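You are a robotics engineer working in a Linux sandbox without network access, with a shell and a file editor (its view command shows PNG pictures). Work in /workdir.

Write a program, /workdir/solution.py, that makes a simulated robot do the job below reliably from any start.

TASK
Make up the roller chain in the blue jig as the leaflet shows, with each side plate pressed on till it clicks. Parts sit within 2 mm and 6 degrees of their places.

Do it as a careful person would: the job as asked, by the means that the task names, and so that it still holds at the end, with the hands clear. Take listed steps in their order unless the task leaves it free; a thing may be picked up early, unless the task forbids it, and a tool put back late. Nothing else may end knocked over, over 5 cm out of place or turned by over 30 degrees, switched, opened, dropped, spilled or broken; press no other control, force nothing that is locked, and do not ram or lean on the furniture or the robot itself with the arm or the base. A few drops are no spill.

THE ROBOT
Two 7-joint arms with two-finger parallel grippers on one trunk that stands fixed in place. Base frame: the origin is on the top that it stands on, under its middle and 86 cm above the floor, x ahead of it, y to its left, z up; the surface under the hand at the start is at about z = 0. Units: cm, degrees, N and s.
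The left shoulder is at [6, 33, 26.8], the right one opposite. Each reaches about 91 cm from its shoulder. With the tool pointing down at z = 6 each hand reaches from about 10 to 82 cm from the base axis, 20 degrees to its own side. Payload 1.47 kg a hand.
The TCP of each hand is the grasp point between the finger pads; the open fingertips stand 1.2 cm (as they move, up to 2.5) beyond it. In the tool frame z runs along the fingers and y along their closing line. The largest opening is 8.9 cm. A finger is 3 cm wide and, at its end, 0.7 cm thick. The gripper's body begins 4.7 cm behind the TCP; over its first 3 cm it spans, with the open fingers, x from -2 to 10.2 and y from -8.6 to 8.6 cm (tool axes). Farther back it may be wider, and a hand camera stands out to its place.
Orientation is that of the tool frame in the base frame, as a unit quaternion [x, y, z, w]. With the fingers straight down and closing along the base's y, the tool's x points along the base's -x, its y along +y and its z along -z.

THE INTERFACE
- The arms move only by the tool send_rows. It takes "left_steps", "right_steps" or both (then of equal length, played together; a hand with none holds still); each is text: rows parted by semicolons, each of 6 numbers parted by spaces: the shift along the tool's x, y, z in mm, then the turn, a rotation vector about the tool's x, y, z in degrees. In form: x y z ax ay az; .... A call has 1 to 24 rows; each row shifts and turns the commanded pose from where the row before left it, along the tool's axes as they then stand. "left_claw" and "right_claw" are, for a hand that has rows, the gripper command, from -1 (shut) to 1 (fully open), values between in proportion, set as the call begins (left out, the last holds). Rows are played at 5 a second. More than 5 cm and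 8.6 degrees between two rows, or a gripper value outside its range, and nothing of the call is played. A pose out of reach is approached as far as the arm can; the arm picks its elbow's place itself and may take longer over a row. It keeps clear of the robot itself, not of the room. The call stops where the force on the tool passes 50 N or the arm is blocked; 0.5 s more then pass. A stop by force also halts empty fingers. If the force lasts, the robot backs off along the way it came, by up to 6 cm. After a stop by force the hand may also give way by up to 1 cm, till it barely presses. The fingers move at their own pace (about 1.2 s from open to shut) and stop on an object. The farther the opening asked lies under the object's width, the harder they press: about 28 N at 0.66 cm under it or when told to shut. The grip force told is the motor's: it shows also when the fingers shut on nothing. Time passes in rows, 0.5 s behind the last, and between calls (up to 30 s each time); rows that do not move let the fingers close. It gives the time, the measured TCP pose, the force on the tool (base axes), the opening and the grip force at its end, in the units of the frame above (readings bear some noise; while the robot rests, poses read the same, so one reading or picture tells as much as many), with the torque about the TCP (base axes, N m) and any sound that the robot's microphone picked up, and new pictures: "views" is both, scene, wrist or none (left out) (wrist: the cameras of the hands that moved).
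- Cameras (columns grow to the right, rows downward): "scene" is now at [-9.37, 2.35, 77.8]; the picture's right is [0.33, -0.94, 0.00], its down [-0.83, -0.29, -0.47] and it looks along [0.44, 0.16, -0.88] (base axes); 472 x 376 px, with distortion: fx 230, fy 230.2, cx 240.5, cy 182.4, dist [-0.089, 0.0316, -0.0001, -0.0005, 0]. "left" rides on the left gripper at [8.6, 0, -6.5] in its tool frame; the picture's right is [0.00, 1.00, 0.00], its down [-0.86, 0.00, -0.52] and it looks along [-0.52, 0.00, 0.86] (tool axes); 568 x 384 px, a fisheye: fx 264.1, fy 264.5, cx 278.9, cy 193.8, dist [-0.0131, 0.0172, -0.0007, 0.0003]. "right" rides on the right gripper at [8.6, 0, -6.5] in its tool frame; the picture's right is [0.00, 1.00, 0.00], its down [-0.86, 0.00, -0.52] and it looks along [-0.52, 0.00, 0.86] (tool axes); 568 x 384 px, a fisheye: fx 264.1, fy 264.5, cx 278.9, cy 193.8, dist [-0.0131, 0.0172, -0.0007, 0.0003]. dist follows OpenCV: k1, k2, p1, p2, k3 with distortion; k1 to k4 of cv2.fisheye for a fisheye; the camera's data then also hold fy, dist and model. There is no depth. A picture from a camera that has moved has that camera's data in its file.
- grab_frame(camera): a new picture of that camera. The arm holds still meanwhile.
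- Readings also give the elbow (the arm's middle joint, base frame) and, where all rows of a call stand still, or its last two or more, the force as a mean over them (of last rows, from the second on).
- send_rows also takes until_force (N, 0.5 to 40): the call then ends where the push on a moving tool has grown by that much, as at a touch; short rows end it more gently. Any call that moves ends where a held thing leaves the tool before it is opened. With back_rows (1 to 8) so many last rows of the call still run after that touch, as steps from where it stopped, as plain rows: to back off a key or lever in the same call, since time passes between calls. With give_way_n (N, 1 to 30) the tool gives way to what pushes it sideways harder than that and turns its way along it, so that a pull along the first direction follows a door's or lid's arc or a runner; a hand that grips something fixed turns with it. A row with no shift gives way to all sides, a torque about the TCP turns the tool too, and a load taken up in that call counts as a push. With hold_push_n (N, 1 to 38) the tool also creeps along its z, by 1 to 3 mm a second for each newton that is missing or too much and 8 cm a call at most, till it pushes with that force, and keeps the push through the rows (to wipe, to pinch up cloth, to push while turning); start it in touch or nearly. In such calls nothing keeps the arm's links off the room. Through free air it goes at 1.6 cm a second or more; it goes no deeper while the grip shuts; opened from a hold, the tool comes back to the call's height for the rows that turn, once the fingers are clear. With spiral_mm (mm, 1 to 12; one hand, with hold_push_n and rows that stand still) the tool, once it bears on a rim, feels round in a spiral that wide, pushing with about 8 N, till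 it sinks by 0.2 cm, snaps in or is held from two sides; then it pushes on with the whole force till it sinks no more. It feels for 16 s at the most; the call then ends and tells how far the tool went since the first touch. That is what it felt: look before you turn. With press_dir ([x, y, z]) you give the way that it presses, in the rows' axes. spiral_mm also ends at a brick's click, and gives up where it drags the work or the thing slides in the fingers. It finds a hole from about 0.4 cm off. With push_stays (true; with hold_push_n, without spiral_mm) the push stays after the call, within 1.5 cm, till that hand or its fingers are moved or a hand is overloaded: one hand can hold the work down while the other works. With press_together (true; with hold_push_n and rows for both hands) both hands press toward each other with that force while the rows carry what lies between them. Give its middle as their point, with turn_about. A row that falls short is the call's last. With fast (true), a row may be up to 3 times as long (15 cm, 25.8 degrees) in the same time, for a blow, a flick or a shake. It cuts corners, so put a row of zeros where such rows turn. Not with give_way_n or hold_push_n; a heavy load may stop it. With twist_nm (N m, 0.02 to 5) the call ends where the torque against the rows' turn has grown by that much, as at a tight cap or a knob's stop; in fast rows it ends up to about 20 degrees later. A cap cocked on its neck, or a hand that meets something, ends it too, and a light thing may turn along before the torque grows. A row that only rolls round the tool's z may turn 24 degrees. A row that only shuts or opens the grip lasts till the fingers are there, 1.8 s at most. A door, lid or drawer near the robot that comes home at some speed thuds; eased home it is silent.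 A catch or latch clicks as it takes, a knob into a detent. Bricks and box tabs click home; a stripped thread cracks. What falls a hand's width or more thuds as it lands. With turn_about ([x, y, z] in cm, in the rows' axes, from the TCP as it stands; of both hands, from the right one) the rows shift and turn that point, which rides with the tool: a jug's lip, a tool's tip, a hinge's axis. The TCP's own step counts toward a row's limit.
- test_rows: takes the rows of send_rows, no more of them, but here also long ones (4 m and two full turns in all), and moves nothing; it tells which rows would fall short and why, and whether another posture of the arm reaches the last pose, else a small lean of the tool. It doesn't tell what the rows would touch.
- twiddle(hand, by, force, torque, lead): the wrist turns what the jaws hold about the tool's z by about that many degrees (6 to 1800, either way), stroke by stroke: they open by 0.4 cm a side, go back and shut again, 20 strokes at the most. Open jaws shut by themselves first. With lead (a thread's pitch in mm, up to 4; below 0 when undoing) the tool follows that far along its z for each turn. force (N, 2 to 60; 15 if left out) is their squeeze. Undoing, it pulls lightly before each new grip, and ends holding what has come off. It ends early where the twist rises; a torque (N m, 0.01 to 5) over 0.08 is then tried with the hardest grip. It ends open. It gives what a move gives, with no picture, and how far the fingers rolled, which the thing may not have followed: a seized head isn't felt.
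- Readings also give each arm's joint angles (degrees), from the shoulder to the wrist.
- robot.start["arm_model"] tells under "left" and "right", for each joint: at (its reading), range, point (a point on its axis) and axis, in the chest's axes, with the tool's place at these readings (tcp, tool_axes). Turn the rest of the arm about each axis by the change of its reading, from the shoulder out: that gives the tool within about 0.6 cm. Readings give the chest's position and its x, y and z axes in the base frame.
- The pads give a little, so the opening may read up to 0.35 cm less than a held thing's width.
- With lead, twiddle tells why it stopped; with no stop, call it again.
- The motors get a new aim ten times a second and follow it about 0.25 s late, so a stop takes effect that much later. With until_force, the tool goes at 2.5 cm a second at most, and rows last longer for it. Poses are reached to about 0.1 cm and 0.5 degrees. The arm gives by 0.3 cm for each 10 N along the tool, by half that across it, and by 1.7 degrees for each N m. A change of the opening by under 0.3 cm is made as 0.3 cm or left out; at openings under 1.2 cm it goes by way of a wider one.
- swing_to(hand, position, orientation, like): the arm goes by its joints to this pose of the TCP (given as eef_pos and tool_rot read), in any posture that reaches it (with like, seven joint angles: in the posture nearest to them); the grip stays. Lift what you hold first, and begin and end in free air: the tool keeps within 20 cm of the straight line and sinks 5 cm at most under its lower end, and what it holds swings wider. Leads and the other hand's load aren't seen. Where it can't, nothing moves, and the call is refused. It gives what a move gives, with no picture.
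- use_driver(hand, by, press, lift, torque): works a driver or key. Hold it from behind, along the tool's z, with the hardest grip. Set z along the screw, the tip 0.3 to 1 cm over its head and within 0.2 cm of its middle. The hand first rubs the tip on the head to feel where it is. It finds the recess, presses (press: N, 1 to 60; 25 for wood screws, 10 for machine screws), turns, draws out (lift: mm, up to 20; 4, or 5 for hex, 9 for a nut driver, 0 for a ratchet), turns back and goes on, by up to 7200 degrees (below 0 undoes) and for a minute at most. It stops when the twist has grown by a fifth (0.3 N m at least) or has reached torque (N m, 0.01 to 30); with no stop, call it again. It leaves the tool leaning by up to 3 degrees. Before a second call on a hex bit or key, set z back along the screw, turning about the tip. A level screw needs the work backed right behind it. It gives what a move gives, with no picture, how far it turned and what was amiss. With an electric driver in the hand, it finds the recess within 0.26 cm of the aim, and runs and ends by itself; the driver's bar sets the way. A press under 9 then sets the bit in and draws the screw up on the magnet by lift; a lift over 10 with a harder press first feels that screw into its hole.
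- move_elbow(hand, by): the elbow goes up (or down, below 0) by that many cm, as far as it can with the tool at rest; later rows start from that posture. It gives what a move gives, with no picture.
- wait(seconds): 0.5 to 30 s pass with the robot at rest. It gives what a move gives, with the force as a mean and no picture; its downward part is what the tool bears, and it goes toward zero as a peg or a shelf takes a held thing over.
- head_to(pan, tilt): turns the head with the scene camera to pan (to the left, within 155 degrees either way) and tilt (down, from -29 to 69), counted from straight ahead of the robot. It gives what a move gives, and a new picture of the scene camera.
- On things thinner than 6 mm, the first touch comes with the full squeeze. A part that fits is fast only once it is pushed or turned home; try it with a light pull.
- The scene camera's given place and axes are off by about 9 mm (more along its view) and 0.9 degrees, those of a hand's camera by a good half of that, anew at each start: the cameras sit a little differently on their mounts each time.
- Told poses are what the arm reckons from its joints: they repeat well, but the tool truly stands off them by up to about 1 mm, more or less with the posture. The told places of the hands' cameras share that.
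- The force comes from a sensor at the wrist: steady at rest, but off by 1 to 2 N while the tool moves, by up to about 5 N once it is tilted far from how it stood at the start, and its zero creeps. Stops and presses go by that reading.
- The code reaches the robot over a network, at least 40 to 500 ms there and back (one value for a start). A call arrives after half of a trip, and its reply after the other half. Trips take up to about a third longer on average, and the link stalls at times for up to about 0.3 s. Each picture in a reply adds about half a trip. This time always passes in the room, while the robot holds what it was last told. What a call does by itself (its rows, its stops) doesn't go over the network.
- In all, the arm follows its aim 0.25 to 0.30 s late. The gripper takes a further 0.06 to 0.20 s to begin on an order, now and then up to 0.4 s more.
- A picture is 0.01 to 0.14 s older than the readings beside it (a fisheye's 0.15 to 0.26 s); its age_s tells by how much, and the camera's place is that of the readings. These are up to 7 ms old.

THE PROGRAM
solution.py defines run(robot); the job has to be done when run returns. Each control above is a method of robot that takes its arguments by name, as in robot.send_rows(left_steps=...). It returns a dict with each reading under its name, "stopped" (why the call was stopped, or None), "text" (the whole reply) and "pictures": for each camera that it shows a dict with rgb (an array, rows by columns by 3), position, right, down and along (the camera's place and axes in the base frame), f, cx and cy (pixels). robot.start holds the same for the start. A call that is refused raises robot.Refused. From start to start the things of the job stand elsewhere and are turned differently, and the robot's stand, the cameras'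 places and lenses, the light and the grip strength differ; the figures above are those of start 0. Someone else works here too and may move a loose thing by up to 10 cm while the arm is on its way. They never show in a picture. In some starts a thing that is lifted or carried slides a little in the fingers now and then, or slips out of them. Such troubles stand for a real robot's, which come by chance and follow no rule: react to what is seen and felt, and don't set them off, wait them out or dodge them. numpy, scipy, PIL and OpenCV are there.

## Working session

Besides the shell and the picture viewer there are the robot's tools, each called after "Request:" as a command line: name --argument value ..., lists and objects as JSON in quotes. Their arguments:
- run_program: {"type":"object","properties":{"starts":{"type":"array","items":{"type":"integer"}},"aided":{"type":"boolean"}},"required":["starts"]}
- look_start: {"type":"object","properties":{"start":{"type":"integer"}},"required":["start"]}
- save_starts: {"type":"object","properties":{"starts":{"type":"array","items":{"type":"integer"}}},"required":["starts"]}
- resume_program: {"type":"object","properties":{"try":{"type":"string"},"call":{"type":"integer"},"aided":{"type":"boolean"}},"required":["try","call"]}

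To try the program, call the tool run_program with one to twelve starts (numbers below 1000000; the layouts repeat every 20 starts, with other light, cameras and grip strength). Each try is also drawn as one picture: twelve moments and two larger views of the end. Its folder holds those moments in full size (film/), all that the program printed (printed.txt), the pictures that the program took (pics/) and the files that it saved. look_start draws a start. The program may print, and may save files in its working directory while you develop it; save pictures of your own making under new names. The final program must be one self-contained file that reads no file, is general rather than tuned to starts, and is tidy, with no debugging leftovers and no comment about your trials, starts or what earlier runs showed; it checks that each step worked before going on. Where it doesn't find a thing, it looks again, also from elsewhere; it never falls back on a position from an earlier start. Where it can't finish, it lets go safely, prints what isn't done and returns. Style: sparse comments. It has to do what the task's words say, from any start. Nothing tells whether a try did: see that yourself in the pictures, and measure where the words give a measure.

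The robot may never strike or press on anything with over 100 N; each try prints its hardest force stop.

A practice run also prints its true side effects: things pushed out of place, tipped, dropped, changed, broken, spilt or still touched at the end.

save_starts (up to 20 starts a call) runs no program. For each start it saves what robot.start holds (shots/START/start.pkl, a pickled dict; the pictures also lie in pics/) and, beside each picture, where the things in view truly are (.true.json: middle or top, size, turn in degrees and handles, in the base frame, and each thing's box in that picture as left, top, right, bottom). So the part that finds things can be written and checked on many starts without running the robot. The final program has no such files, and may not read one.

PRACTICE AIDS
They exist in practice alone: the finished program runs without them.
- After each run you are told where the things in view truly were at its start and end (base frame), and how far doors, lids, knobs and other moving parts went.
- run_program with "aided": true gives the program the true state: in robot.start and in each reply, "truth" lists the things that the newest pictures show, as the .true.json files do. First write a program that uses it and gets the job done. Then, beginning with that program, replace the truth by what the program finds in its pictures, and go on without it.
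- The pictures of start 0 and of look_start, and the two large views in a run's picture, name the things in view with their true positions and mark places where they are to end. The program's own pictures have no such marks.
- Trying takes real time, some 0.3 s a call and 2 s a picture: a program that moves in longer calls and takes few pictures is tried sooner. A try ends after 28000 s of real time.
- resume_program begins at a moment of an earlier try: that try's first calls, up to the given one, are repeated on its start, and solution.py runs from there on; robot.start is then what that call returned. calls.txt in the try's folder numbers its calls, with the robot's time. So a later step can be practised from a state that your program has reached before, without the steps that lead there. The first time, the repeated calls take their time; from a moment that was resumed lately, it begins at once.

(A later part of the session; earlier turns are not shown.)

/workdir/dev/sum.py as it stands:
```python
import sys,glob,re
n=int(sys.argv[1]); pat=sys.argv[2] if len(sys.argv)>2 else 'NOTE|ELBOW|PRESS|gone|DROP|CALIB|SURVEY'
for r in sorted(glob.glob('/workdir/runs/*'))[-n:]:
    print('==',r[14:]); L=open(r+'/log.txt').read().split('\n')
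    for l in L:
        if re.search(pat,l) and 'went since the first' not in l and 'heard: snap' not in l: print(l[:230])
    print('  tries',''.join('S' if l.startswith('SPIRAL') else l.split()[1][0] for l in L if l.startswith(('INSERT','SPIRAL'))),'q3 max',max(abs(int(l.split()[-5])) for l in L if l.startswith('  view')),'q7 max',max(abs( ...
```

Request:
run_program --starts '[0,3,5,7,8,9,10,11,12,13,14,15]'

```text
start 0: the program ran to its end; ended at 583 s after 407 calls; force stops 0; side effects: none; picture: runs/009_start0/film.png
truly, at the start (base frame, cm): pin link middle [35.8, 41.0, 4.9], turned -86.0 degrees; pin link middle [28.8, 42.2, 4.9], turned -96.0 degrees; pin link middle [21.8, 41.0, 4.9], turned -87.0 degrees; roller link middle [38.3, 1.0, 4.4], turned -93.0 degrees; roller link middle [32.3, -1.0, 4.4], turned -85.0 degrees; roller link middle [26.3, 1.0, 4.4], turned -88.0 degrees; roller link middle [20.3, -1.0, 4.4], turned -95.0 degrees; side plate middle [20.8, 29.5, 4.2], turned -90.0 degrees; side plate middle [20.8, 21.0, 4.2], turned -90.0 degrees; side plate middle [20.8, 12.5, 4.2], turned -90.0 degrees; nut middle [53.4, 41.8, 37.6], turned 102.0 degrees; bottom second sixteen-drawer parts cabinet drawer middle [56.3, 49.9, 38.9], slid to 0.0 (shut 0.0, open 12.5); bottom left sixteen-drawer parts cabinet drawer middle [56.3, 59.6, 38.9], slid to 0.0 (shut 0.0, open 12.5); bottom third sixteen-drawer parts cabinet drawer middle [56.3, 40.2, 38.9], slid to 0.0 (shut 0.0, open 12.5); wing nut middle [53.4, 32.0, 38.1], turned 102.0 degrees; bottom right sixteen-drawer parts cabinet drawer middle [56.3, 30.5, 38.9], slid to 0.0 (shut 0.0, open 12.5)
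truly, at the end (base frame, cm): pin link middle [31.4, 16.0, 6.1], turned -91.0 degrees; pin link middle [31.3, 21.1, 6.1], turned -91.0 degrees; pin link middle [31.3, 26.2, 6.1], turned -90.0 degrees; roller link middle [31.3, 18.6, 5.9], turned -88.0 degrees; roller link middle [31.3, 23.7, 5.9], turned -90.0 degrees; roller link middle [31.3, 13.5, 5.9], turned -90.0 degrees; roller link middle [31.3, 28.7, 5.9], turned -89.0 degrees; side plate middle [31.3, 26.2, 7.2], turned -90.0 degrees; side plate middle [31.3, 21.1, 7.2], turned -91.0 degrees; side plate middle [31.4, 16.0, 7.2], turned -91.0 degrees; chain jig middle [31.3, 21.1, 4.8], turned -90.0 degrees; chain parts board middle [29.3, 21.0, 2.0], turned -90.0 degrees; chain leaflet middle [53.0, 18.0, 13.0], turned -90.0 degrees; plywood sample middle [25.0, 61.0, 0.6], turned 90.0 degrees; paint can lid middle [53.0, 60.0, 9.8], turned -90.0 degrees; bottom left sixteen-drawer parts cabinet drawer middle [56.3, 59.6, 38.9], slid to 0.0 (shut 0.0, open 12.5)
truly, parts that move: bottom second sixteen-drawer parts cabinet drawer slides from 0 (shut) to 125 (open) mm: 0 at the start, 0 to 0 on the way, 0 at the end; bottom left sixteen-drawer parts cabinet drawer slides from 0 (shut) to 125 (open) mm: 0 at the start, 0 to 0 on the way, 0 at the end; bottom third sixteen-drawer parts cabinet drawer slides from 0 (shut) to 125 (open) mm: 0 at the start, 0 to 0 on the way, 0 at the end; bottom right sixteen-drawer parts cabinet drawer slides from 0 (shut) to 125 (open) mm: 0 at the start, 0 to 0 on the way, 0 at the end; nail slides from 0 (shut) to 36 (open) mm: 0 at the start, 0 to 0 on the way, 0 at the end; drill chuck turns from 0 (shut) to 360 (open) degrees: 0 at the start, 0 to 0 on the way, 0 at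 the end

start 3: the program ran to its end; ended at 570 s after 377 calls; force stops 0; side effects: none; picture: runs/009_start3/film.png
truly, at the start (base frame, cm): pin link middle [40.8, 51.0, 4.9], turned -86.0 degrees; pin link middle [33.8, 52.2, 4.9], turned -96.0 degrees; pin link middle [26.8, 51.0, 4.9], turned -87.0 degrees; roller link middle [43.3, 11.0, 4.4], turned -93.0 degrees; roller link middle [37.3, 9.0, 4.4], turned -85.0 degrees; roller link middle [31.3, 11.0, 4.4], turned -88.0 degrees; roller link middle [25.3, 9.0, 4.4], turned -95.0 degrees; side plate middle [25.8, 39.5, 4.2], turned -90.0 degrees; side plate middle [25.8, 31.0, 4.2], turned -90.0 degrees; side plate middle [25.8, 22.5, 4.2], turned -90.0 degrees; wing nut middle [58.4, 42.1, 38.1], turned 102.0 degrees; bottom right sixteen-drawer parts cabinet drawer middle [61.3, 40.5, 38.9], slid to 0.0 (shut 0.0, open 12.5); bottom third sixteen-drawer parts cabinet drawer middle [61.3, 50.2, 38.9], slid to 0.0 (shut 0.0, open 12.5); chain jig middle [36.3, 31.0, 4.8], turned -90.0 degrees; chain parts board middle [34.3, 31.0, 2.0], turned -90.0 degrees; chain leaflet middle [58.0, 28.0, 13.0], turned -90.0 degrees
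truly, at the end (base frame, cm): pin link middle [36.4, 25.8, 6.1], turned -91.0 degrees; pin link middle [36.3, 30.9, 6.1], turned -92.0 degrees; pin link middle [36.3, 36.1, 6.1], turned -91.0 degrees; roller link middle [36.3, 28.4, 5.9], turned -87.0 degrees; roller link middle [36.3, 33.5, 5.9], turned -89.0 degrees; roller link middle [36.4, 23.3, 5.9], turned -91.0 degrees; roller link middle [36.3, 38.6, 5.9], turned -89.0 degrees; side plate middle [36.3, 30.9, 7.2], turned -92.0 degrees; side plate middle [36.3, 36.1, 7.2], turned -90.0 degrees; side plate middle [36.4, 25.8, 7.2], turned -91.0 degrees; chain jig middle [36.3, 31.0, 4.8], turned -90.0 degrees; chain parts board middle [34.3, 31.0, 2.0], turned -90.0 degrees; chain leaflet middle [58.0, 28.0, 13.0], turned -90.0 degrees; corded drill middle [39.1, -40.1, 3.1], turned -180.0 degrees; drill trigger middle [37.1, -38.4, 2.3], slid to -0.0 (shut 0.0, open 0.8); drill chuck middle [50.6, -33.5, 3.1], turned to 0.0 degrees (shut 0.0, open 360.0)
truly, parts that move: bottom right sixteen-drawer parts cabinet drawer slides from 0 (shut) to 125 (open) mm: 0 at the start, 0 to 0 on the way, 0 at the end; bottom third sixteen-drawer parts cabinet drawer slides from 0 (shut) to 125 (open) mm: 0 at the start, 0 to 0 on the way, 0 at the end; drill trigger slides from 0 (shut) to 8 (open) mm: -0 at the start, -0 to -0 on the way, -0 at the end; drill chuck turns from 0 (shut) to 360 (open) degrees: 0 at the start, 0 to 0 on the way, 0 at the end

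start 5: the program ran to its end; ended at 577 s after 418 calls; force stops 0; side effects: none; picture: runs/009_start5/film.png
truly, at the start (base frame, cm): pin link middle [40.8, 41.0, 4.9], turned -86.0 degrees; pin link middle [33.8, 42.2, 4.9], turned -96.0 degrees; pin link middle [26.8, 41.0, 4.9], turned -87.0 degrees; roller link middle [43.3, 1.0, 4.4], turned -93.0 degrees; roller link middle [37.3, -1.0, 4.4], turned -85.0 degrees; roller link middle [31.3, 1.0, 4.4], turned -88.0 degrees; roller link middle [25.3, -1.0, 4.4], turned -95.0 degrees; side plate middle [25.8, 29.5, 4.2], turned -90.0 degrees; side plate middle [25.8, 21.0, 4.2], turned -90.0 degrees; side plate middle [25.8, 12.5, 4.2], turned -90.0 degrees; bottom second sixteen-drawer parts cabinet drawer middle [61.3, 49.9, 38.9], slid to 0.0 (shut 0.0, open 12.5); bottom left sixteen-drawer parts cabinet drawer middle [61.3, 59.6, 38.9], slid to 0.0 (shut 0.0, open 12.5); bottom third sixteen-drawer parts cabinet drawer middle [61.3, 40.2, 38.9], slid to 0.0 (shut 0.0, open 12.5); wing nut middle [58.4, 32.0, 38.1], turned 102.0 degrees; chain jig middle [36.3, 21.0, 4.8], turned -90.0 degrees; bottom right sixteen-drawer parts cabinet drawer middle [61.3, 30.5, 38.9], slid to 0.0 (shut 0.0, open 12.5)
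truly, at the end (base frame, cm): pin link middle [36.4, 15.8, 6.1], turned -92.0 degrees; pin link middle [36.3, 20.9, 6.1], turned -91.0 degrees; pin link middle [36.3, 26.0, 6.1], turned -91.0 degrees; roller link middle [36.3, 18.4, 5.9], turned -88.0 degrees; roller link middle [36.3, 23.5, 5.9], turned -90.0 degrees; roller link middle [36.3, 13.3, 5.9], turned -91.0 degrees; roller link middle [36.3, 28.6, 5.9], turned -88.0 degrees; side plate middle [36.3, 26.0, 7.2], turned -91.0 degrees; side plate middle [36.3, 20.9, 7.2], turned -91.0 degrees; side plate middle [36.4, 15.8, 7.2], turned -92.0 degrees; chain jig middle [36.3, 20.9, 4.8], turned -90.0 degrees; chain parts board middle [34.3, 21.0, 2.0], turned -90.0 degrees; chain leaflet middle [58.0, 18.0, 13.0], turned -90.0 degrees; corded drill middle [39.1, -50.1, 3.1], turned 180.0 degrees; drill trigger middle [37.0, -48.4, 2.3], slid to -0.0 (shut 0.0, open 0.8); burred steel strip middle [41.0, -25.0, 0.3], turned 86.0 degrees
truly, parts that move: bottom second sixteen-drawer parts cabinet drawer slides from 0 (shut) to 125 (open) mm: 0 at the start, 0 to 0 on the way, 0 at the end; bottom left sixteen-drawer parts cabinet drawer slides from 0 (shut) to 125 (open) mm: 0 at the start, 0 to 0 on the way, 0 at the end; bottom third sixteen-drawer parts cabinet drawer slides from 0 (shut) to 125 (open) mm: 0 at the start, 0 to 0 on the way, 0 at the end; bottom right sixteen-drawer parts cabinet drawer slides from 0 (shut) to 125 (open) mm: 0 at the start, 0 to 0 on the way, 0 at the end; drill chuck turns from 0 (shut) to 360 (open) degrees: 0 at the start, 0 to 0 on the way, 0 at the end; nail slides from 0 (shut) to 36 (open) mm: 0 at the start, 0 to 0 on the way, 0 at the end; drill trigger slides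 from 0 (shut) to 8 (open) mm: -0 at the start, -0 to -0 on the way, -0 at the end

start 7: the program ran to its end; ended at 165 s after 100 calls; force stops 0; side effects: none; picture: runs/009_start7/film.png
truly, at the start (base frame, cm): pin link middle [40.8, 41.0, 4.9], turned -86.0 degrees; pin link middle [33.8, 42.2, 4.9], turned -96.0 degrees; pin link middle [26.8, 41.0, 4.9], turned -87.0 degrees; roller link middle [43.3, 1.0, 4.4], turned -93.0 degrees; roller link middle [37.3, -1.0, 4.4], turned -85.0 degrees; roller link middle [31.3, 1.0, 4.4], turned -88.0 degrees; roller link middle [25.3, -1.0, 4.4], turned -95.0 degrees; side plate middle [25.8, 29.5, 4.2], turned -90.0 degrees; side plate middle [25.8, 21.0, 4.2], turned -90.0 degrees; side plate middle [25.8, 12.5, 4.2], turned -90.0 degrees; wing nut middle [58.4, 32.1, 38.1], turned 102.0 degrees; bottom third sixteen-drawer parts cabinet drawer middle [61.3, 40.2, 38.9], slid to 0.0 (shut 0.0, open 12.5); bottom right sixteen-drawer parts cabinet drawer middle [61.3, 30.5, 38.9], slid to 0.0 (shut 0.0, open 12.5); bottom second sixteen-drawer parts cabinet drawer middle [61.3, 49.9, 38.9], slid to 0.0 (shut 0.0, open 12.5); chain leaflet middle [58.0, 18.0, 13.0], turned -90.0 degrees; chain jig middle [36.3, 21.0, 4.8], turned -90.0 degrees
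truly, at the end (base frame, cm): pin link middle [40.9, 41.0, 4.9], turned -86.0 degrees; pin link middle [33.8, 42.2, 4.9], turned -96.0 degrees; pin link middle [26.8, 41.0, 4.9], turned -87.0 degrees; roller link middle [43.3, 1.0, 4.4], turned -93.0 degrees; roller link middle [37.3, -1.0, 4.4], turned -85.0 degrees; roller link middle [31.3, 1.0, 4.4], turned -88.0 degrees; roller link middle [25.3, -1.0, 4.4], turned -95.0 degrees; side plate middle [25.8, 29.5, 4.2], turned -90.0 degrees; side plate middle [25.8, 21.0, 4.2], turned -90.0 degrees; side plate middle [25.8, 12.5, 4.2], turned -90.0 degrees; chain jig middle [36.3, 21.0, 4.8], turned -90.0 degrees; chain parts board middle [34.3, 21.0, 2.0], turned -90.0 degrees; corded drill middle [39.1, -50.1, 3.1], turned -180.0 degrees; burred steel strip middle [41.0, -25.0, 0.3], turned 86.0 degrees; drill trigger middle [37.1, -48.4, 2.3], slid to -0.0 (shut 0.0, open 0.8); chain leaflet middle [58.0, 18.0, 13.0], turned -90.0 degrees
truly, parts that move: bottom third sixteen-drawer parts cabinet drawer slides from 0 (shut) to 125 (open) mm: 0 at the start, 0 to 0 on the way, 0 at the end; bottom right sixteen-drawer parts cabinet drawer slides from 0 (shut) to 125 (open) mm: 0 at the start, 0 to 0 on the way, 0 at the end; bottom second sixteen-drawer parts cabinet drawer slides from 0 (shut) to 125 (open) mm: 0 at the start, 0 to 0 on the way, 0 at the end; drill trigger slides from 0 (shut) to 8 (open) mm: -0 at the start, -0 to -0 on the way, -0 at the end
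Not done: no pin link could be picked up

start 8: the program ran to its end; ended at 561 s after 408 calls; force stops 0; side effects: none; picture: runs/009_start8/film.png
truly, at the start (base frame, cm): pin link middle [35.8, 46.0, 4.9], turned -86.0 degrees; pin link middle [28.8, 47.2, 4.9], turned -96.0 degrees; pin link middle [21.8, 46.0, 4.9], turned -87.0 degrees; roller link middle [38.3, 6.0, 4.4], turned -93.0 degrees; roller link middle [32.3, 4.0, 4.4], turned -85.0 degrees; roller link middle [26.3, 6.0, 4.4], turned -88.0 degrees; roller link middle [20.3, 4.0, 4.4], turned -95.0 degrees; side plate middle [20.8, 34.5, 4.2], turned -90.0 degrees; side plate middle [20.8, 26.0, 4.2], turned -90.0 degrees; side plate middle [20.8, 17.5, 4.2], turned -90.0 degrees; bottom second sixteen-drawer parts cabinet drawer middle [56.3, 54.9, 38.9], slid to 0.0 (shut 0.0, open 12.5); bottom third sixteen-drawer parts cabinet drawer middle [56.3, 45.2, 38.9], slid to 0.0 (shut 0.0, open 12.5); wing nut middle [53.4, 37.0, 38.1], turned 102.0 degrees; bottom left sixteen-drawer parts cabinet drawer middle [56.3, 64.6, 38.9], slid to 0.0 (shut 0.0, open 12.5); bottom right sixteen-drawer parts cabinet drawer middle [56.3, 35.5, 38.9], slid to 0.0 (shut 0.0, open 12.5); paint can lid middle [53.0, 65.0, 9.8], turned -90.0 degrees
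truly, at the end (base frame, cm): pin link middle [31.2, 21.0, 6.1], turned -91.0 degrees; pin link middle [31.3, 26.0, 6.1], turned -91.0 degrees; pin link middle [31.3, 31.1, 6.1], turned -91.0 degrees; roller link middle [31.3, 23.5, 5.9], turned -91.0 degrees; roller link middle [31.4, 28.6, 5.9], turned -90.0 degrees; roller link middle [31.2, 18.5, 5.9], turned -90.0 degrees; roller link middle [31.3, 33.7, 5.9], turned -89.0 degrees; side plate middle [20.8, 34.5, 4.2], turned -90.0 degrees; side plate middle [20.8, 26.0, 4.2], turned -90.0 degrees; side plate middle [31.2, 21.0, 7.2], turned -91.0 degrees; chain jig middle [31.3, 26.1, 4.8], turned -90.0 degrees; chain parts board middle [29.3, 26.0, 2.0], turned -90.0 degrees; plywood sample middle [25.0, 66.0, 0.6], turned 90.0 degrees; bottom second sixteen-drawer parts cabinet drawer middle [56.3, 54.9, 38.9], slid to 0.0 (shut 0.0, open 12.5); paint can lid middle [53.0, 65.0, 9.8], turned -90.0 degrees; chain leaflet middle [53.0, 23.0, 13.0], turned -90.0 degrees
truly, parts that move: bottom second sixteen-drawer parts cabinet drawer slides from 0 (shut) to 125 (open) mm: 0 at the start, 0 to 0 on the way, 0 at the end; bottom third sixteen-drawer parts cabinet drawer slides from 0 (shut) to 125 (open) mm: 0 at the start, 0 to 0 on the way, 0 at the end; bottom left sixteen-drawer parts cabinet drawer slides from 0 (shut) to 125 (open) mm: 0 at the start, 0 to 0 on the way, 0 at the end; bottom right sixteen-drawer parts cabinet drawer slides from 0 (shut) to 125 (open) mm: 0 at the start, 0 to 0 on the way, 0 at the end; drill trigger slides from 0 (shut) to 8 (open) mm: -0 at the start, -0 to -0 on the way, -0 at the end; drill chuck turns from 0 (shut) to 360 (open) degrees: 0 at the start, 0 to 0 on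 the way, 0 at the end
Not done: no side plate could be picked up

start 9: the program ran to its end; ended at 492 s after 374 calls; force stops 0; side effects: none; picture: runs/009_start9/film.png
truly, at the start (base frame, cm): pin link middle [40.8, 41.0, 4.9], turned -86.0 degrees; pin link middle [33.8, 42.2, 4.9], turned -96.0 degrees; pin link middle [26.8, 41.0, 4.9], turned -87.0 degrees; roller link middle [43.3, 1.0, 4.4], turned -93.0 degrees; roller link middle [37.3, -1.0, 4.4], turned -85.0 degrees; roller link middle [31.3, 1.0, 4.4], turned -88.0 degrees; roller link middle [25.3, -1.0, 4.4], turned -95.0 degrees; side plate middle [25.8, 29.5, 4.2], turned -90.0 degrees; side plate middle [25.8, 21.0, 4.2], turned -90.0 degrees; side plate middle [25.8, 12.5, 4.2], turned -90.0 degrees; bottom second sixteen-drawer parts cabinet drawer middle [61.3, 49.9, 38.9], slid to 0.0 (shut 0.0, open 12.5); wing nut middle [58.4, 32.0, 38.1], turned 102.0 degrees; bottom third sixteen-drawer parts cabinet drawer middle [61.3, 40.2, 38.9], slid to 0.0 (shut 0.0, open 12.5); chain leaflet middle [58.0, 18.0, 13.0], turned -90.0 degrees; bottom left sixteen-drawer parts cabinet drawer middle [61.3, 59.6, 38.9], slid to 0.0 (shut 0.0, open 12.5); bottom right sixteen-drawer parts cabinet drawer middle [61.3, 30.5, 38.9], slid to 0.0 (shut 0.0, open 12.5)
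truly, at the end (base frame, cm): pin link middle [36.4, 15.8, 6.1], turned -92.0 degrees; pin link middle [36.4, 20.9, 6.1], turned -92.0 degrees; pin link middle [36.3, 26.0, 6.1], turned -91.0 degrees; roller link middle [36.4, 18.4, 5.9], turned -88.0 degrees; roller link middle [36.4, 23.5, 5.9], turned -88.0 degrees; roller link middle [36.4, 13.3, 5.9], turned -91.0 degrees; roller link middle [36.4, 28.6, 5.9], turned -90.0 degrees; side plate middle [36.3, 26.0, 7.2], turned -91.0 degrees; side plate middle [36.4, 20.9, 7.2], turned -92.0 degrees; side plate middle [36.4, 15.8, 7.2], turned -92.0 degrees; chain jig middle [36.3, 20.9, 4.8], turned -90.0 degrees; chain parts board middle [34.3, 21.0, 2.0], turned -90.0 degrees; chain leaflet middle [58.0, 18.0, 13.0], turned -90.0 degrees; corded drill middle [39.1, -50.1, 3.1], turned 180.0 degrees; burred steel strip middle [41.0, -25.0, 0.3], turned 86.0 degrees; drill trigger middle [37.0, -48.4, 2.3], slid to -0.0 (shut 0.0, open 0.8)
truly, parts that move: bottom second sixteen-drawer parts cabinet drawer slides from 0 (shut) to 125 (open) mm: 0 at the start, 0 to 0 on the way, 0 at the end; bottom third sixteen-drawer parts cabinet drawer slides from 0 (shut) to 125 (open) mm: 0 at the start, 0 to 0 on the way, 0 at the end; bottom left sixteen-drawer parts cabinet drawer slides from 0 (shut) to 125 (open) mm: 0 at the start, 0 to 0 on the way, 0 at the end; bottom right sixteen-drawer parts cabinet drawer slides from 0 (shut) to 125 (open) mm: 0 at the start, 0 to 0 on the way, 0 at the end; drill chuck turns from 0 (shut) to 360 (open) degrees: 0 at the start, 0 to 0 on the way, 0 at the end; nail slides from 0 (shut) to 36 (open) mm: 0 at the start, 0 to 0 on the way, 0 at the end; drill trigger slides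 from 0 (shut) to 8 (open) mm: -0 at the start, -0 to -0 on the way, -0 at the end

start 10: the program ran to its end; ended at 512 s after 384 calls; force stops 1, the hardest at 50 N; side effects: none; picture: runs/009_start10/film.png
truly, at the start (base frame, cm): pin link middle [40.8, 41.0, 4.9], turned -86.0 degrees; pin link middle [33.8, 42.2, 4.9], turned -96.0 degrees; pin link middle [26.8, 41.0, 4.9], turned -87.0 degrees; roller link middle [43.3, 1.0, 4.4], turned -93.0 degrees; roller link middle [37.3, -1.0, 4.4], turned -85.0 degrees; roller link middle [31.3, 1.0, 4.4], turned -88.0 degrees; roller link middle [25.3, -1.0, 4.4], turned -95.0 degrees; side plate middle [25.8, 29.5, 4.2], turned -90.0 degrees; side plate middle [25.8, 21.0, 4.2], turned -90.0 degrees; side plate middle [25.8, 12.5, 4.2], turned -90.0 degrees; bottom second sixteen-drawer parts cabinet drawer middle [61.3, 49.9, 38.9], slid to 0.0 (shut 0.0, open 12.5); bottom left sixteen-drawer parts cabinet drawer middle [61.3, 59.6, 38.9], slid to 0.0 (shut 0.0, open 12.5); bottom third sixteen-drawer parts cabinet drawer middle [61.3, 40.2, 38.9], slid to 0.0 (shut 0.0, open 12.5); paint can lid middle [58.0, 60.0, 9.8], turned -90.0 degrees; bottom right sixteen-drawer parts cabinet drawer middle [61.3, 30.5, 38.9], slid to 0.0 (shut 0.0, open 12.5); chain jig middle [36.3, 21.0, 4.8], turned -90.0 degrees
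truly, at the end (base frame, cm): pin link middle [36.4, 15.8, 6.1], turned -91.0 degrees; pin link middle [36.4, 20.9, 6.1], turned -91.0 degrees; pin link middle [36.3, 26.0, 6.1], turned -90.0 degrees; roller link middle [36.4, 18.4, 5.9], turned -89.0 degrees; roller link middle [36.4, 23.5, 5.9], turned -87.0 degrees; roller link middle [36.4, 13.3, 5.9], turned -90.0 degrees; roller link middle [36.3, 28.6, 5.9], turned -90.0 degrees; side plate middle [36.3, 26.0, 7.2], turned -90.0 degrees; side plate middle [36.4, 20.9, 7.2], turned -91.0 degrees; side plate middle [36.4, 15.8, 7.2], turned -92.0 degrees; chain jig middle [36.3, 21.0, 4.8], turned -90.0 degrees; chain parts board middle [34.3, 21.0, 2.0], turned -90.0 degrees; chain leaflet middle [58.0, 18.0, 13.0], turned -90.0 degrees; corded drill middle [39.1, -50.1, 3.1], turned -180.0 degrees; burred steel strip middle [41.0, -25.0, 0.3], turned 86.0 degrees; drill trigger middle [37.1, -48.4, 2.3], slid to -0.0 (shut 0.0, open 0.8)
truly, parts that move: bottom second sixteen-drawer parts cabinet drawer slides from 0 (shut) to 125 (open) mm: 0 at the start, 0 to 0 on the way, 0 at the end; bottom left sixteen-drawer parts cabinet drawer slides from 0 (shut) to 125 (open) mm: 0 at the start, 0 to 0 on the way, 0 at the end; bottom third sixteen-drawer parts cabinet drawer slides from 0 (shut) to 125 (open) mm: 0 at the start, 0 to 0 on the way, 0 at the end; bottom right sixteen-drawer parts cabinet drawer slides from 0 (shut) to 125 (open) mm: 0 at the start, 0 to 0 on the way, 0 at the end; drill chuck turns from 0 (shut) to 360 (open) degrees: 0 at the start, 0 to 0 on the way, 0 at the end; nail slides from 0 (shut) to 36 (open) mm: 0 at the start, 0 to 0 on the way, 0 at the end; drill trigger slides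 from 0 (shut) to 8 (open) mm: -0 at the start, -0 to -0 on the way, -0 at the end

start 11: the program ran to its end; ended at 734 s after 446 calls; force stops 0; side effects: none; picture: runs/009_start11/film.png
truly, at the start (base frame, cm): pin link middle [40.8, 41.0, 4.9], turned -86.0 degrees; pin link middle [33.8, 42.2, 4.9], turned -96.0 degrees; pin link middle [26.8, 41.0, 4.9], turned -87.0 degrees; roller link middle [43.3, 1.0, 4.4], turned -93.0 degrees; roller link middle [37.3, -1.0, 4.4], turned -85.0 degrees; roller link middle [31.3, 1.0, 4.4], turned -88.0 degrees; roller link middle [25.3, -1.0, 4.4], turned -95.0 degrees; side plate middle [25.8, 29.5, 4.2], turned -90.0 degrees; side plate middle [25.8, 21.0, 4.2], turned -90.0 degrees; side plate middle [25.8, 12.5, 4.2], turned -90.0 degrees; bottom third sixteen-drawer parts cabinet drawer middle [61.3, 40.2, 38.9], slid to 0.0 (shut 0.0, open 12.5); bottom second sixteen-drawer parts cabinet drawer middle [61.3, 49.9, 38.9], slid to 0.0 (shut 0.0, open 12.5); bottom right sixteen-drawer parts cabinet drawer middle [61.3, 30.5, 38.9], slid to 0.0 (shut 0.0, open 12.5); bottom left sixteen-drawer parts cabinet drawer middle [61.3, 59.6, 38.9], slid to 0.0 (shut 0.0, open 12.5); chain leaflet middle [58.0, 18.0, 13.0], turned -90.0 degrees; paint can lid middle [58.0, 60.0, 9.8], turned -90.0 degrees
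truly, at the end (base frame, cm): pin link middle [36.3, 15.8, 6.1], turned -91.0 degrees; pin link middle [36.4, 20.9, 6.1], turned -92.0 degrees; pin link middle [36.3, 26.1, 6.1], turned -92.0 degrees; roller link middle [36.3, 18.4, 5.9], turned -90.0 degrees; roller link middle [36.3, 23.5, 5.9], turned -88.0 degrees; roller link middle [36.3, 13.4, 5.9], turned -90.0 degrees; roller link middle [36.3, 28.6, 5.9], turned -89.0 degrees; side plate middle [36.3, 26.1, 7.2], turned -92.0 degrees; side plate middle [36.4, 20.9, 7.2], turned -92.0 degrees; side plate middle [36.3, 15.8, 7.2], turned -91.0 degrees; chain jig middle [36.3, 21.0, 4.8], turned -90.0 degrees; chain parts board middle [34.3, 21.0, 2.0], turned -90.0 degrees; chain leaflet middle [58.0, 18.0, 13.0], turned -90.0 degrees; corded drill middle [39.1, -50.1, 3.1], turned -180.0 degrees; burred steel strip middle [41.0, -25.0, 0.3], turned 86.0 degrees; drill trigger middle [37.1, -48.4, 2.3], slid to -0.0 (shut 0.0, open 0.8)
truly, parts that move: bottom third sixteen-drawer parts cabinet drawer slides from 0 (shut) to 125 (open) mm: 0 at the start, 0 to 0 on the way, 0 at the end; bottom second sixteen-drawer parts cabinet drawer slides from 0 (shut) to 125 (open) mm: 0 at the start, 0 to 0 on the way, 0 at the end; bottom right sixteen-drawer parts cabinet drawer slides from 0 (shut) to 125 (open) mm: 0 at the start, 0 to 0 on the way, 0 at the end; bottom left sixteen-drawer parts cabinet drawer slides from 0 (shut) to 125 (open) mm: 0 at the start, 0 to 0 on the way, 0 at the end; drill chuck turns from 0 (shut) to 360 (open) degrees: 0 at the start, 0 to 0 on the way, 0 at the end; nail slides from 0 (shut) to 36 (open) mm: 0 at the start, 0 to 0 on the way, 0 at the end; drill trigger slides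 from 0 (shut) to 8 (open) mm: -0 at the start, -0 to -0 on the way, -0 at the end

start 12: the program ran to its end; ended at 709 s after 459 calls; force stops 0; side effects: none; picture: runs/009_start12/film.png
truly, at the start (base frame, cm): pin link middle [40.8, 41.0, 4.9], turned -86.0 degrees; pin link middle [33.8, 42.2, 4.9], turned -96.0 degrees; pin link middle [26.8, 41.0, 4.9], turned -87.0 degrees; roller link middle [43.3, 1.0, 4.4], turned -93.0 degrees; roller link middle [37.3, -1.0, 4.4], turned -85.0 degrees; roller link middle [31.3, 1.0, 4.4], turned -88.0 degrees; roller link middle [25.3, -1.0, 4.4], turned -95.0 degrees; side plate middle [25.8, 29.5, 4.2], turned -90.0 degrees; side plate middle [25.8, 21.0, 4.2], turned -90.0 degrees; side plate middle [25.8, 12.5, 4.2], turned -90.0 degrees; wing nut middle [58.4, 32.0, 38.1], turned 102.0 degrees; bottom third sixteen-drawer parts cabinet drawer middle [61.3, 40.2, 38.9], slid to 0.0 (shut 0.0, open 12.5); bottom second sixteen-drawer parts cabinet drawer middle [61.3, 49.9, 38.9], slid to 0.0 (shut 0.0, open 12.5); bottom right sixteen-drawer parts cabinet drawer middle [61.3, 30.5, 38.9], slid to 0.0 (shut 0.0, open 12.5); chain jig middle [36.3, 21.0, 4.8], turned -90.0 degrees; chain leaflet middle [58.0, 18.0, 13.0], turned -90.0 degrees
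truly, at the end (base frame, cm): pin link middle [36.4, 15.8, 6.1], turned -90.0 degrees; pin link middle [36.3, 20.9, 6.1], turned -90.0 degrees; pin link middle [36.3, 26.0, 6.1], turned -92.0 degrees; roller link middle [36.4, 18.4, 5.9], turned -90.0 degrees; roller link middle [36.3, 23.5, 5.9], turned -89.0 degrees; roller link middle [36.4, 13.3, 5.9], turned -90.0 degrees; roller link middle [36.3, 28.6, 5.9], turned -89.0 degrees; side plate middle [36.3, 26.0, 7.2], turned -92.0 degrees; side plate middle [36.3, 20.9, 7.2], turned -90.0 degrees; side plate middle [36.4, 15.8, 7.2], turned -90.0 degrees; chain jig middle [36.3, 20.9, 4.8], turned -90.0 degrees; chain parts board middle [34.3, 21.0, 2.0], turned -90.0 degrees; chain leaflet middle [58.0, 18.0, 13.0], turned -90.0 degrees; corded drill middle [39.1, -50.1, 3.1], turned 180.0 degrees; drill trigger middle [37.0, -48.4, 2.3], slid to -0.0 (shut 0.0, open 0.8); burred steel strip middle [41.0, -25.0, 0.3], turned 86.0 degrees
truly, parts that move: bottom third sixteen-drawer parts cabinet drawer slides from 0 (shut) to 125 (open) mm: 0 at the start, 0 to 0 on the way, 0 at the end; bottom second sixteen-drawer parts cabinet drawer slides from 0 (shut) to 125 (open) mm: 0 at the start, 0 to 0 on the way, 0 at the end; bottom right sixteen-drawer parts cabinet drawer slides from 0 (shut) to 125 (open) mm: 0 at the start, 0 to 0 on the way, 0 at the end; drill trigger slides from 0 (shut) to 8 (open) mm: -0 at the start, -0 to -0 on the way, -0 at the end; nail slides from 0 (shut) to 36 (open) mm: 0 at the start, 0 to 0 on the way, 0 at the end; drill chuck turns from 0 (shut) to 360 (open) degrees: 0 at the start, 0 to 0 on the way, 0 at the end

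start 13: the program ran to its end; ended at 612 s after 496 calls; force stops 0; side effects: none; picture: runs/009_start13/film.png
truly, at the start (base frame, cm): pin link middle [35.8, 41.0, 4.9], turned -86.0 degrees; pin link middle [28.8, 42.2, 4.9], turned -96.0 degrees; pin link middle [21.8, 41.0, 4.9], turned -87.0 degrees; roller link middle [38.3, 1.0, 4.4], turned -93.0 degrees; roller link middle [32.3, -1.0, 4.4], turned -85.0 degrees; roller link middle [26.3, 1.0, 4.4], turned -88.0 degrees; roller link middle [20.3, -1.0, 4.4], turned -95.0 degrees; side plate middle [20.8, 29.5, 4.2], turned -90.0 degrees; side plate middle [20.8, 21.0, 4.2], turned -90.0 degrees; side plate middle [20.8, 12.5, 4.2], turned -90.0 degrees; bottom second sixteen-drawer parts cabinet drawer middle [56.3, 49.9, 38.9], slid to 0.0 (shut 0.0, open 12.5); bottom third sixteen-drawer parts cabinet drawer middle [56.3, 40.2, 38.9], slid to 0.0 (shut 0.0, open 12.5); wing nut middle [53.4, 32.1, 38.1], turned 102.0 degrees; paint can lid middle [53.0, 60.0, 9.8], turned -90.0 degrees; bottom right sixteen-drawer parts cabinet drawer middle [56.3, 30.5, 38.9], slid to 0.0 (shut 0.0, open 12.5); blue paint can middle [53.0, 60.0, 4.9], turned -90.0 degrees
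truly, at the end (base frame, cm): pin link middle [31.4, 15.9, 6.1], turned -92.0 degrees; pin link middle [31.3, 21.0, 6.1], turned -92.0 degrees; pin link middle [31.4, 26.0, 6.1], turned -91.0 degrees; roller link middle [31.4, 18.5, 5.9], turned -87.0 degrees; roller link middle [31.4, 23.6, 5.9], turned -90.0 degrees; roller link middle [31.4, 13.4, 5.9], turned -91.0 degrees; roller link middle [31.4, 28.6, 5.9], turned -90.0 degrees; side plate middle [31.4, 26.0, 7.2], turned -90.0 degrees; side plate middle [31.3, 21.0, 7.2], turned -92.0 degrees; side plate middle [31.4, 15.9, 7.2], turned -92.0 degrees; chain jig middle [31.4, 21.0, 4.8], turned -90.0 degrees; chain parts board middle [29.3, 21.0, 2.0], turned -90.0 degrees; chain leaflet middle [53.0, 18.0, 13.0], turned -90.0 degrees; plywood sample middle [25.0, 61.0, 0.6], turned 90.0 degrees; paint can lid middle [53.0, 60.0, 9.8], turned -90.0 degrees; bottom left sixteen-drawer parts cabinet drawer middle [56.3, 59.6, 38.9], slid to 0.0 (shut 0.0, open 12.5)
truly, parts that move: bottom second sixteen-drawer parts cabinet drawer slides from 0 (shut) to 125 (open) mm: 0 at the start, 0 to 0 on the way, 0 at the end; bottom third sixteen-drawer parts cabinet drawer slides from 0 (shut) to 125 (open) mm: 0 at the start, 0 to 0 on the way, 0 at the end; bottom right sixteen-drawer parts cabinet drawer slides from 0 (shut) to 125 (open) mm: 0 at the start, 0 to 0 on the way, 0 at the end; nail slides from 0 (shut) to 36 (open) mm: 0 at the start, 0 to 0 on the way, 0 at the end; drill chuck turns from 0 (shut) to 360 (open) degrees: 0 at the start, 0 to 0 on the way, 0 at the end; bottom left sixteen-drawer parts cabinet drawer slides from 0 (shut) to 125 (open) mm: 0 at the start, 0 to 0 on the way, 0 at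 the end

start 14: the program ran to its end; ended at 524 s after 405 calls; force stops 0; side effects: none; picture: runs/009_start14/film.png
truly, at the start (base frame, cm): pin link middle [40.8, 41.0, 4.9], turned -86.0 degrees; pin link middle [33.8, 42.2, 4.9], turned -96.0 degrees; pin link middle [26.8, 41.0, 4.9], turned -87.0 degrees; roller link middle [43.3, 1.0, 4.4], turned -93.0 degrees; roller link middle [37.3, -1.0, 4.4], turned -85.0 degrees; roller link middle [31.3, 1.0, 4.4], turned -88.0 degrees; roller link middle [25.3, -1.0, 4.4], turned -95.0 degrees; side plate middle [25.8, 29.5, 4.2], turned -90.0 degrees; side plate middle [25.8, 21.0, 4.2], turned -90.0 degrees; side plate middle [25.8, 12.5, 4.2], turned -90.0 degrees; nut middle [58.4, 41.8, 37.6], turned 102.0 degrees; bottom second sixteen-drawer parts cabinet drawer middle [61.3, 49.9, 38.9], slid to 0.0 (shut 0.0, open 12.5); bottom third sixteen-drawer parts cabinet drawer middle [61.3, 40.2, 38.9], slid to 0.0 (shut 0.0, open 12.5); wing nut middle [58.4, 32.1, 38.1], turned 102.0 degrees; bottom right sixteen-drawer parts cabinet drawer middle [61.3, 30.5, 38.9], slid to 0.0 (shut 0.0, open 12.5); chain jig middle [36.3, 21.0, 4.8], turned -90.0 degrees
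truly, at the end (base frame, cm): pin link middle [36.4, 20.9, 6.1], turned -91.0 degrees; pin link middle [36.3, 15.8, 6.1], turned -90.0 degrees; pin link middle [36.2, 26.0, 6.1], turned -90.0 degrees; roller link middle [36.3, 18.4, 5.9], turned -90.0 degrees; roller link middle [36.3, 23.5, 5.9], turned -87.0 degrees; roller link middle [36.3, 13.3, 5.9], turned -91.0 degrees; roller link middle [36.2, 28.6, 5.9], turned -90.0 degrees; side plate middle [36.2, 26.0, 7.2], turned -90.0 degrees; side plate middle [36.4, 20.9, 7.2], turned -91.0 degrees; side plate middle [36.3, 15.8, 7.2], turned -90.0 degrees; chain jig middle [36.3, 21.0, 4.8], turned -90.0 degrees; chain parts board middle [34.3, 21.0, 2.0], turned -90.0 degrees; chain leaflet middle [58.0, 18.0, 13.0], turned -90.0 degrees; corded drill middle [39.1, -50.1, 3.1], turned -180.0 degrees; burred steel strip middle [41.0, -25.0, 0.3], turned 86.0 degrees; drill trigger middle [37.1, -48.4, 2.3], slid to -0.0 (shut 0.0, open 0.8)
truly, parts that move: bottom second sixteen-drawer parts cabinet drawer slides from 0 (shut) to 125 (open) mm: 0 at the start, 0 to 0 on the way, 0 at the end; bottom third sixteen-drawer parts cabinet drawer slides from 0 (shut) to 125 (open) mm: 0 at the start, 0 to 0 on the way, 0 at the end; bottom right sixteen-drawer parts cabinet drawer slides from 0 (shut) to 125 (open) mm: 0 at the start, 0 to 0 on the way, 0 at the end; drill chuck turns from 0 (shut) to 360 (open) degrees: 0 at the start, 0 to 0 on the way, 0 at the end; drill trigger slides from 0 (shut) to 8 (open) mm: -0 at the start, -0 to -0 on the way, -0 at the end

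start 15: the program ran to its end; ended at 645 s after 441 calls; force stops 0; side effects: none; picture: runs/009_start15/film.png
truly, at the start (base frame, cm): pin link middle [35.8, 46.0, 4.9], turned -86.0 degrees; pin link middle [28.8, 47.2, 4.9], turned -96.0 degrees; pin link middle [21.8, 46.0, 4.9], turned -87.0 degrees; roller link middle [38.3, 6.0, 4.4], turned -93.0 degrees; roller link middle [32.3, 4.0, 4.4], turned -85.0 degrees; roller link middle [26.3, 6.0, 4.4], turned -88.0 degrees; roller link middle [20.3, 4.0, 4.4], turned -95.0 degrees; side plate middle [20.8, 34.5, 4.2], turned -90.0 degrees; side plate middle [20.8, 26.0, 4.2], turned -90.0 degrees; side plate middle [20.8, 17.5, 4.2], turned -90.0 degrees; plywood sample middle [25.0, 66.0, 0.6], turned 90.0 degrees; bright steel slide plate middle [24.0, 86.0, 0.4], turned 90.0 degrees; chain leaflet middle [53.0, 23.0, 13.0], turned -90.0 degrees; bottom right sixteen-drawer parts cabinet drawer middle [56.3, 35.5, 38.9], slid to 0.0 (shut 0.0, open 12.5); washer middle [38.0, 80.0, 0.1], turned 90.0 degrees; nail middle [51.0, -20.0, 8.1], slid to 0.0 (shut 0.0, open 3.6)
truly, at the end (base frame, cm): pin link middle [31.4, 20.9, 6.1], turned -92.0 degrees; pin link middle [31.3, 26.0, 6.1], turned -91.0 degrees; pin link middle [31.3, 31.0, 6.1], turned -92.0 degrees; roller link middle [31.4, 23.5, 5.9], turned -89.0 degrees; roller link middle [31.3, 28.6, 5.9], turned -89.0 degrees; roller link middle [31.3, 18.4, 5.9], turned -90.0 degrees; roller link middle [31.3, 33.6, 5.9], turned -89.0 degrees; side plate middle [31.3, 31.0, 7.2], turned -92.0 degrees; side plate middle [31.3, 26.0, 7.2], turned -91.0 degrees; side plate middle [31.4, 20.9, 7.2], turned -92.0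 degrees; chain jig middle [31.3, 26.0, 4.8], turned -90.0 degrees; chain parts board middle [29.3, 26.0, 2.0], turned -90.0 degrees; chain leaflet middle [53.0, 23.0, 13.0], turned -90.0 degrees; plywood sample middle [25.0, 66.0, 0.6], turned 90.0 degrees; bottom second sixteen-drawer parts cabinet drawer middle [56.3, 54.9, 38.9], slid to 0.0 (shut 0.0, open 12.5); paint can lid middle [53.0, 65.0, 9.8], turned -90.0 degrees
truly, parts that move: bottom right sixteen-drawer parts cabinet drawer slides from 0 (shut) to 125 (open) mm: 0 at the start, 0 to 0 on the way, 0 at the end; nail slides from 0 (shut) to 36 (open) mm: 0 at the start, 0 to 0 on the way, 0 at the end; drill chuck turns from 0 (shut) to 360 (open) degrees: 0 at the start, 0 to 0 on the way, 0 at the end; bottom second sixteen-drawer parts cabinet drawer slides from 0 (shut) to 125 (open) mm: 0 at the start, 0 to 0 on the way, 0 at the end; bottom left sixteen-drawer parts cabinet drawer slides from 0 (shut) to 125 (open) mm: 0 at the start, 0 to 0 on the way, 0 at the end
```

```bash
cd /workdir; python3 dev/sum.py 12 'DROP|SLID|MISSED|gone|SET DOWN|left the tool|stopped in' | grep -v "push on the tool\|the push" | cut -c1-170 | head -90
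```

```text
== 009_start0
  tries ppSprrrrsss q3 max 64 q7 max 142
== 009_start10
  NOTE t=273.9 descend [36.32 18.38 7.41] stops so far: 1, the hardest at 50 N | stopped in row 5 (left hand): the force on the tool passed its limit at 50 N (the reading
  tries ppSpSrSrrrrsss q3 max 41 q7 max 110
== 009_start11
  NOTE t=293.4 move [42.23 4.39 11.42] stopped in row 4 (left hand): the held thing left the tool; the commanded pose is now the measured one
DROPPED
SLID
SET DOWN [-2.00 -8.00 -1.50 -0.05 -0.14 180.00] 0.18
SLID
SET DOWN [8.00 -8.00 -1.50 -0.07 0.20 -180.00] 1.13
  tries pSpprrrrsss q3 max 56 q7 max 116
== 009_start12
  NOTE t=331.0 move [37.23 2.79 11.32] stopped in row 4 (left hand): the held thing left the tool; the commanded pose is now the measured one
DROPPED
SLID
SET DOWN [8.00 -8.00 -1.50 -0.06 0.04 -180.00] 0.20
  NOTE t=622.3 move [25.86 29.50 7.88] stopped in row 1 (left hand): the held thing left the tool; the commanded pose is now the measured one
DROPPED
  tries ppSpSrSrrrrSsss q3 max 59 q7 max 119
== 009_start13
  NOTE t=74.4 move [33.54 31.03 11.90] stopped in row 8 (left hand): the held thing left the tool; the commanded pose is now the measured one
DROPPED
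SLID
SET DOWN [-5.00 -8.00 -1.50 0.00 0.00 180.00] -0.02
SLID
SET DOWN [-2.00 -8.00 -1.50 0.13 -0.00 -180.00] 1.23
  tries ppSpSrrrrssss q3 max 64 q7 max 142
== 009_start14
gone
  tries pSpSpSprrrrrrsss q3 max 44 q7 max 114
== 009_start15
  tries pSpSprrrrsssssss q3 max 51 q7 max 113
== 009_start3
  tries ppSpSrrrrsss q3 max 37 q7 max 111
== 009_start5
SLID
SET DOWN [0.00 -8.00 -1.50 -0.05 -0.02 180.00] 0.57
  tries ppSprrrSrrrSrssss q3 max 40 q7 max 110
== 009_start7
  tries  q3 max 33 q7 max 103
== 009_start8
gone
SLID
SET DOWN [3.00 -8.00 -1.50 0.00 -0.00 -180.00] 0.19
  tries pSpprSrrrs q3 max 63 q7 max 108
== 009_start9
  tries pppSrrrrsss q3 max 39 q7 max 110
```

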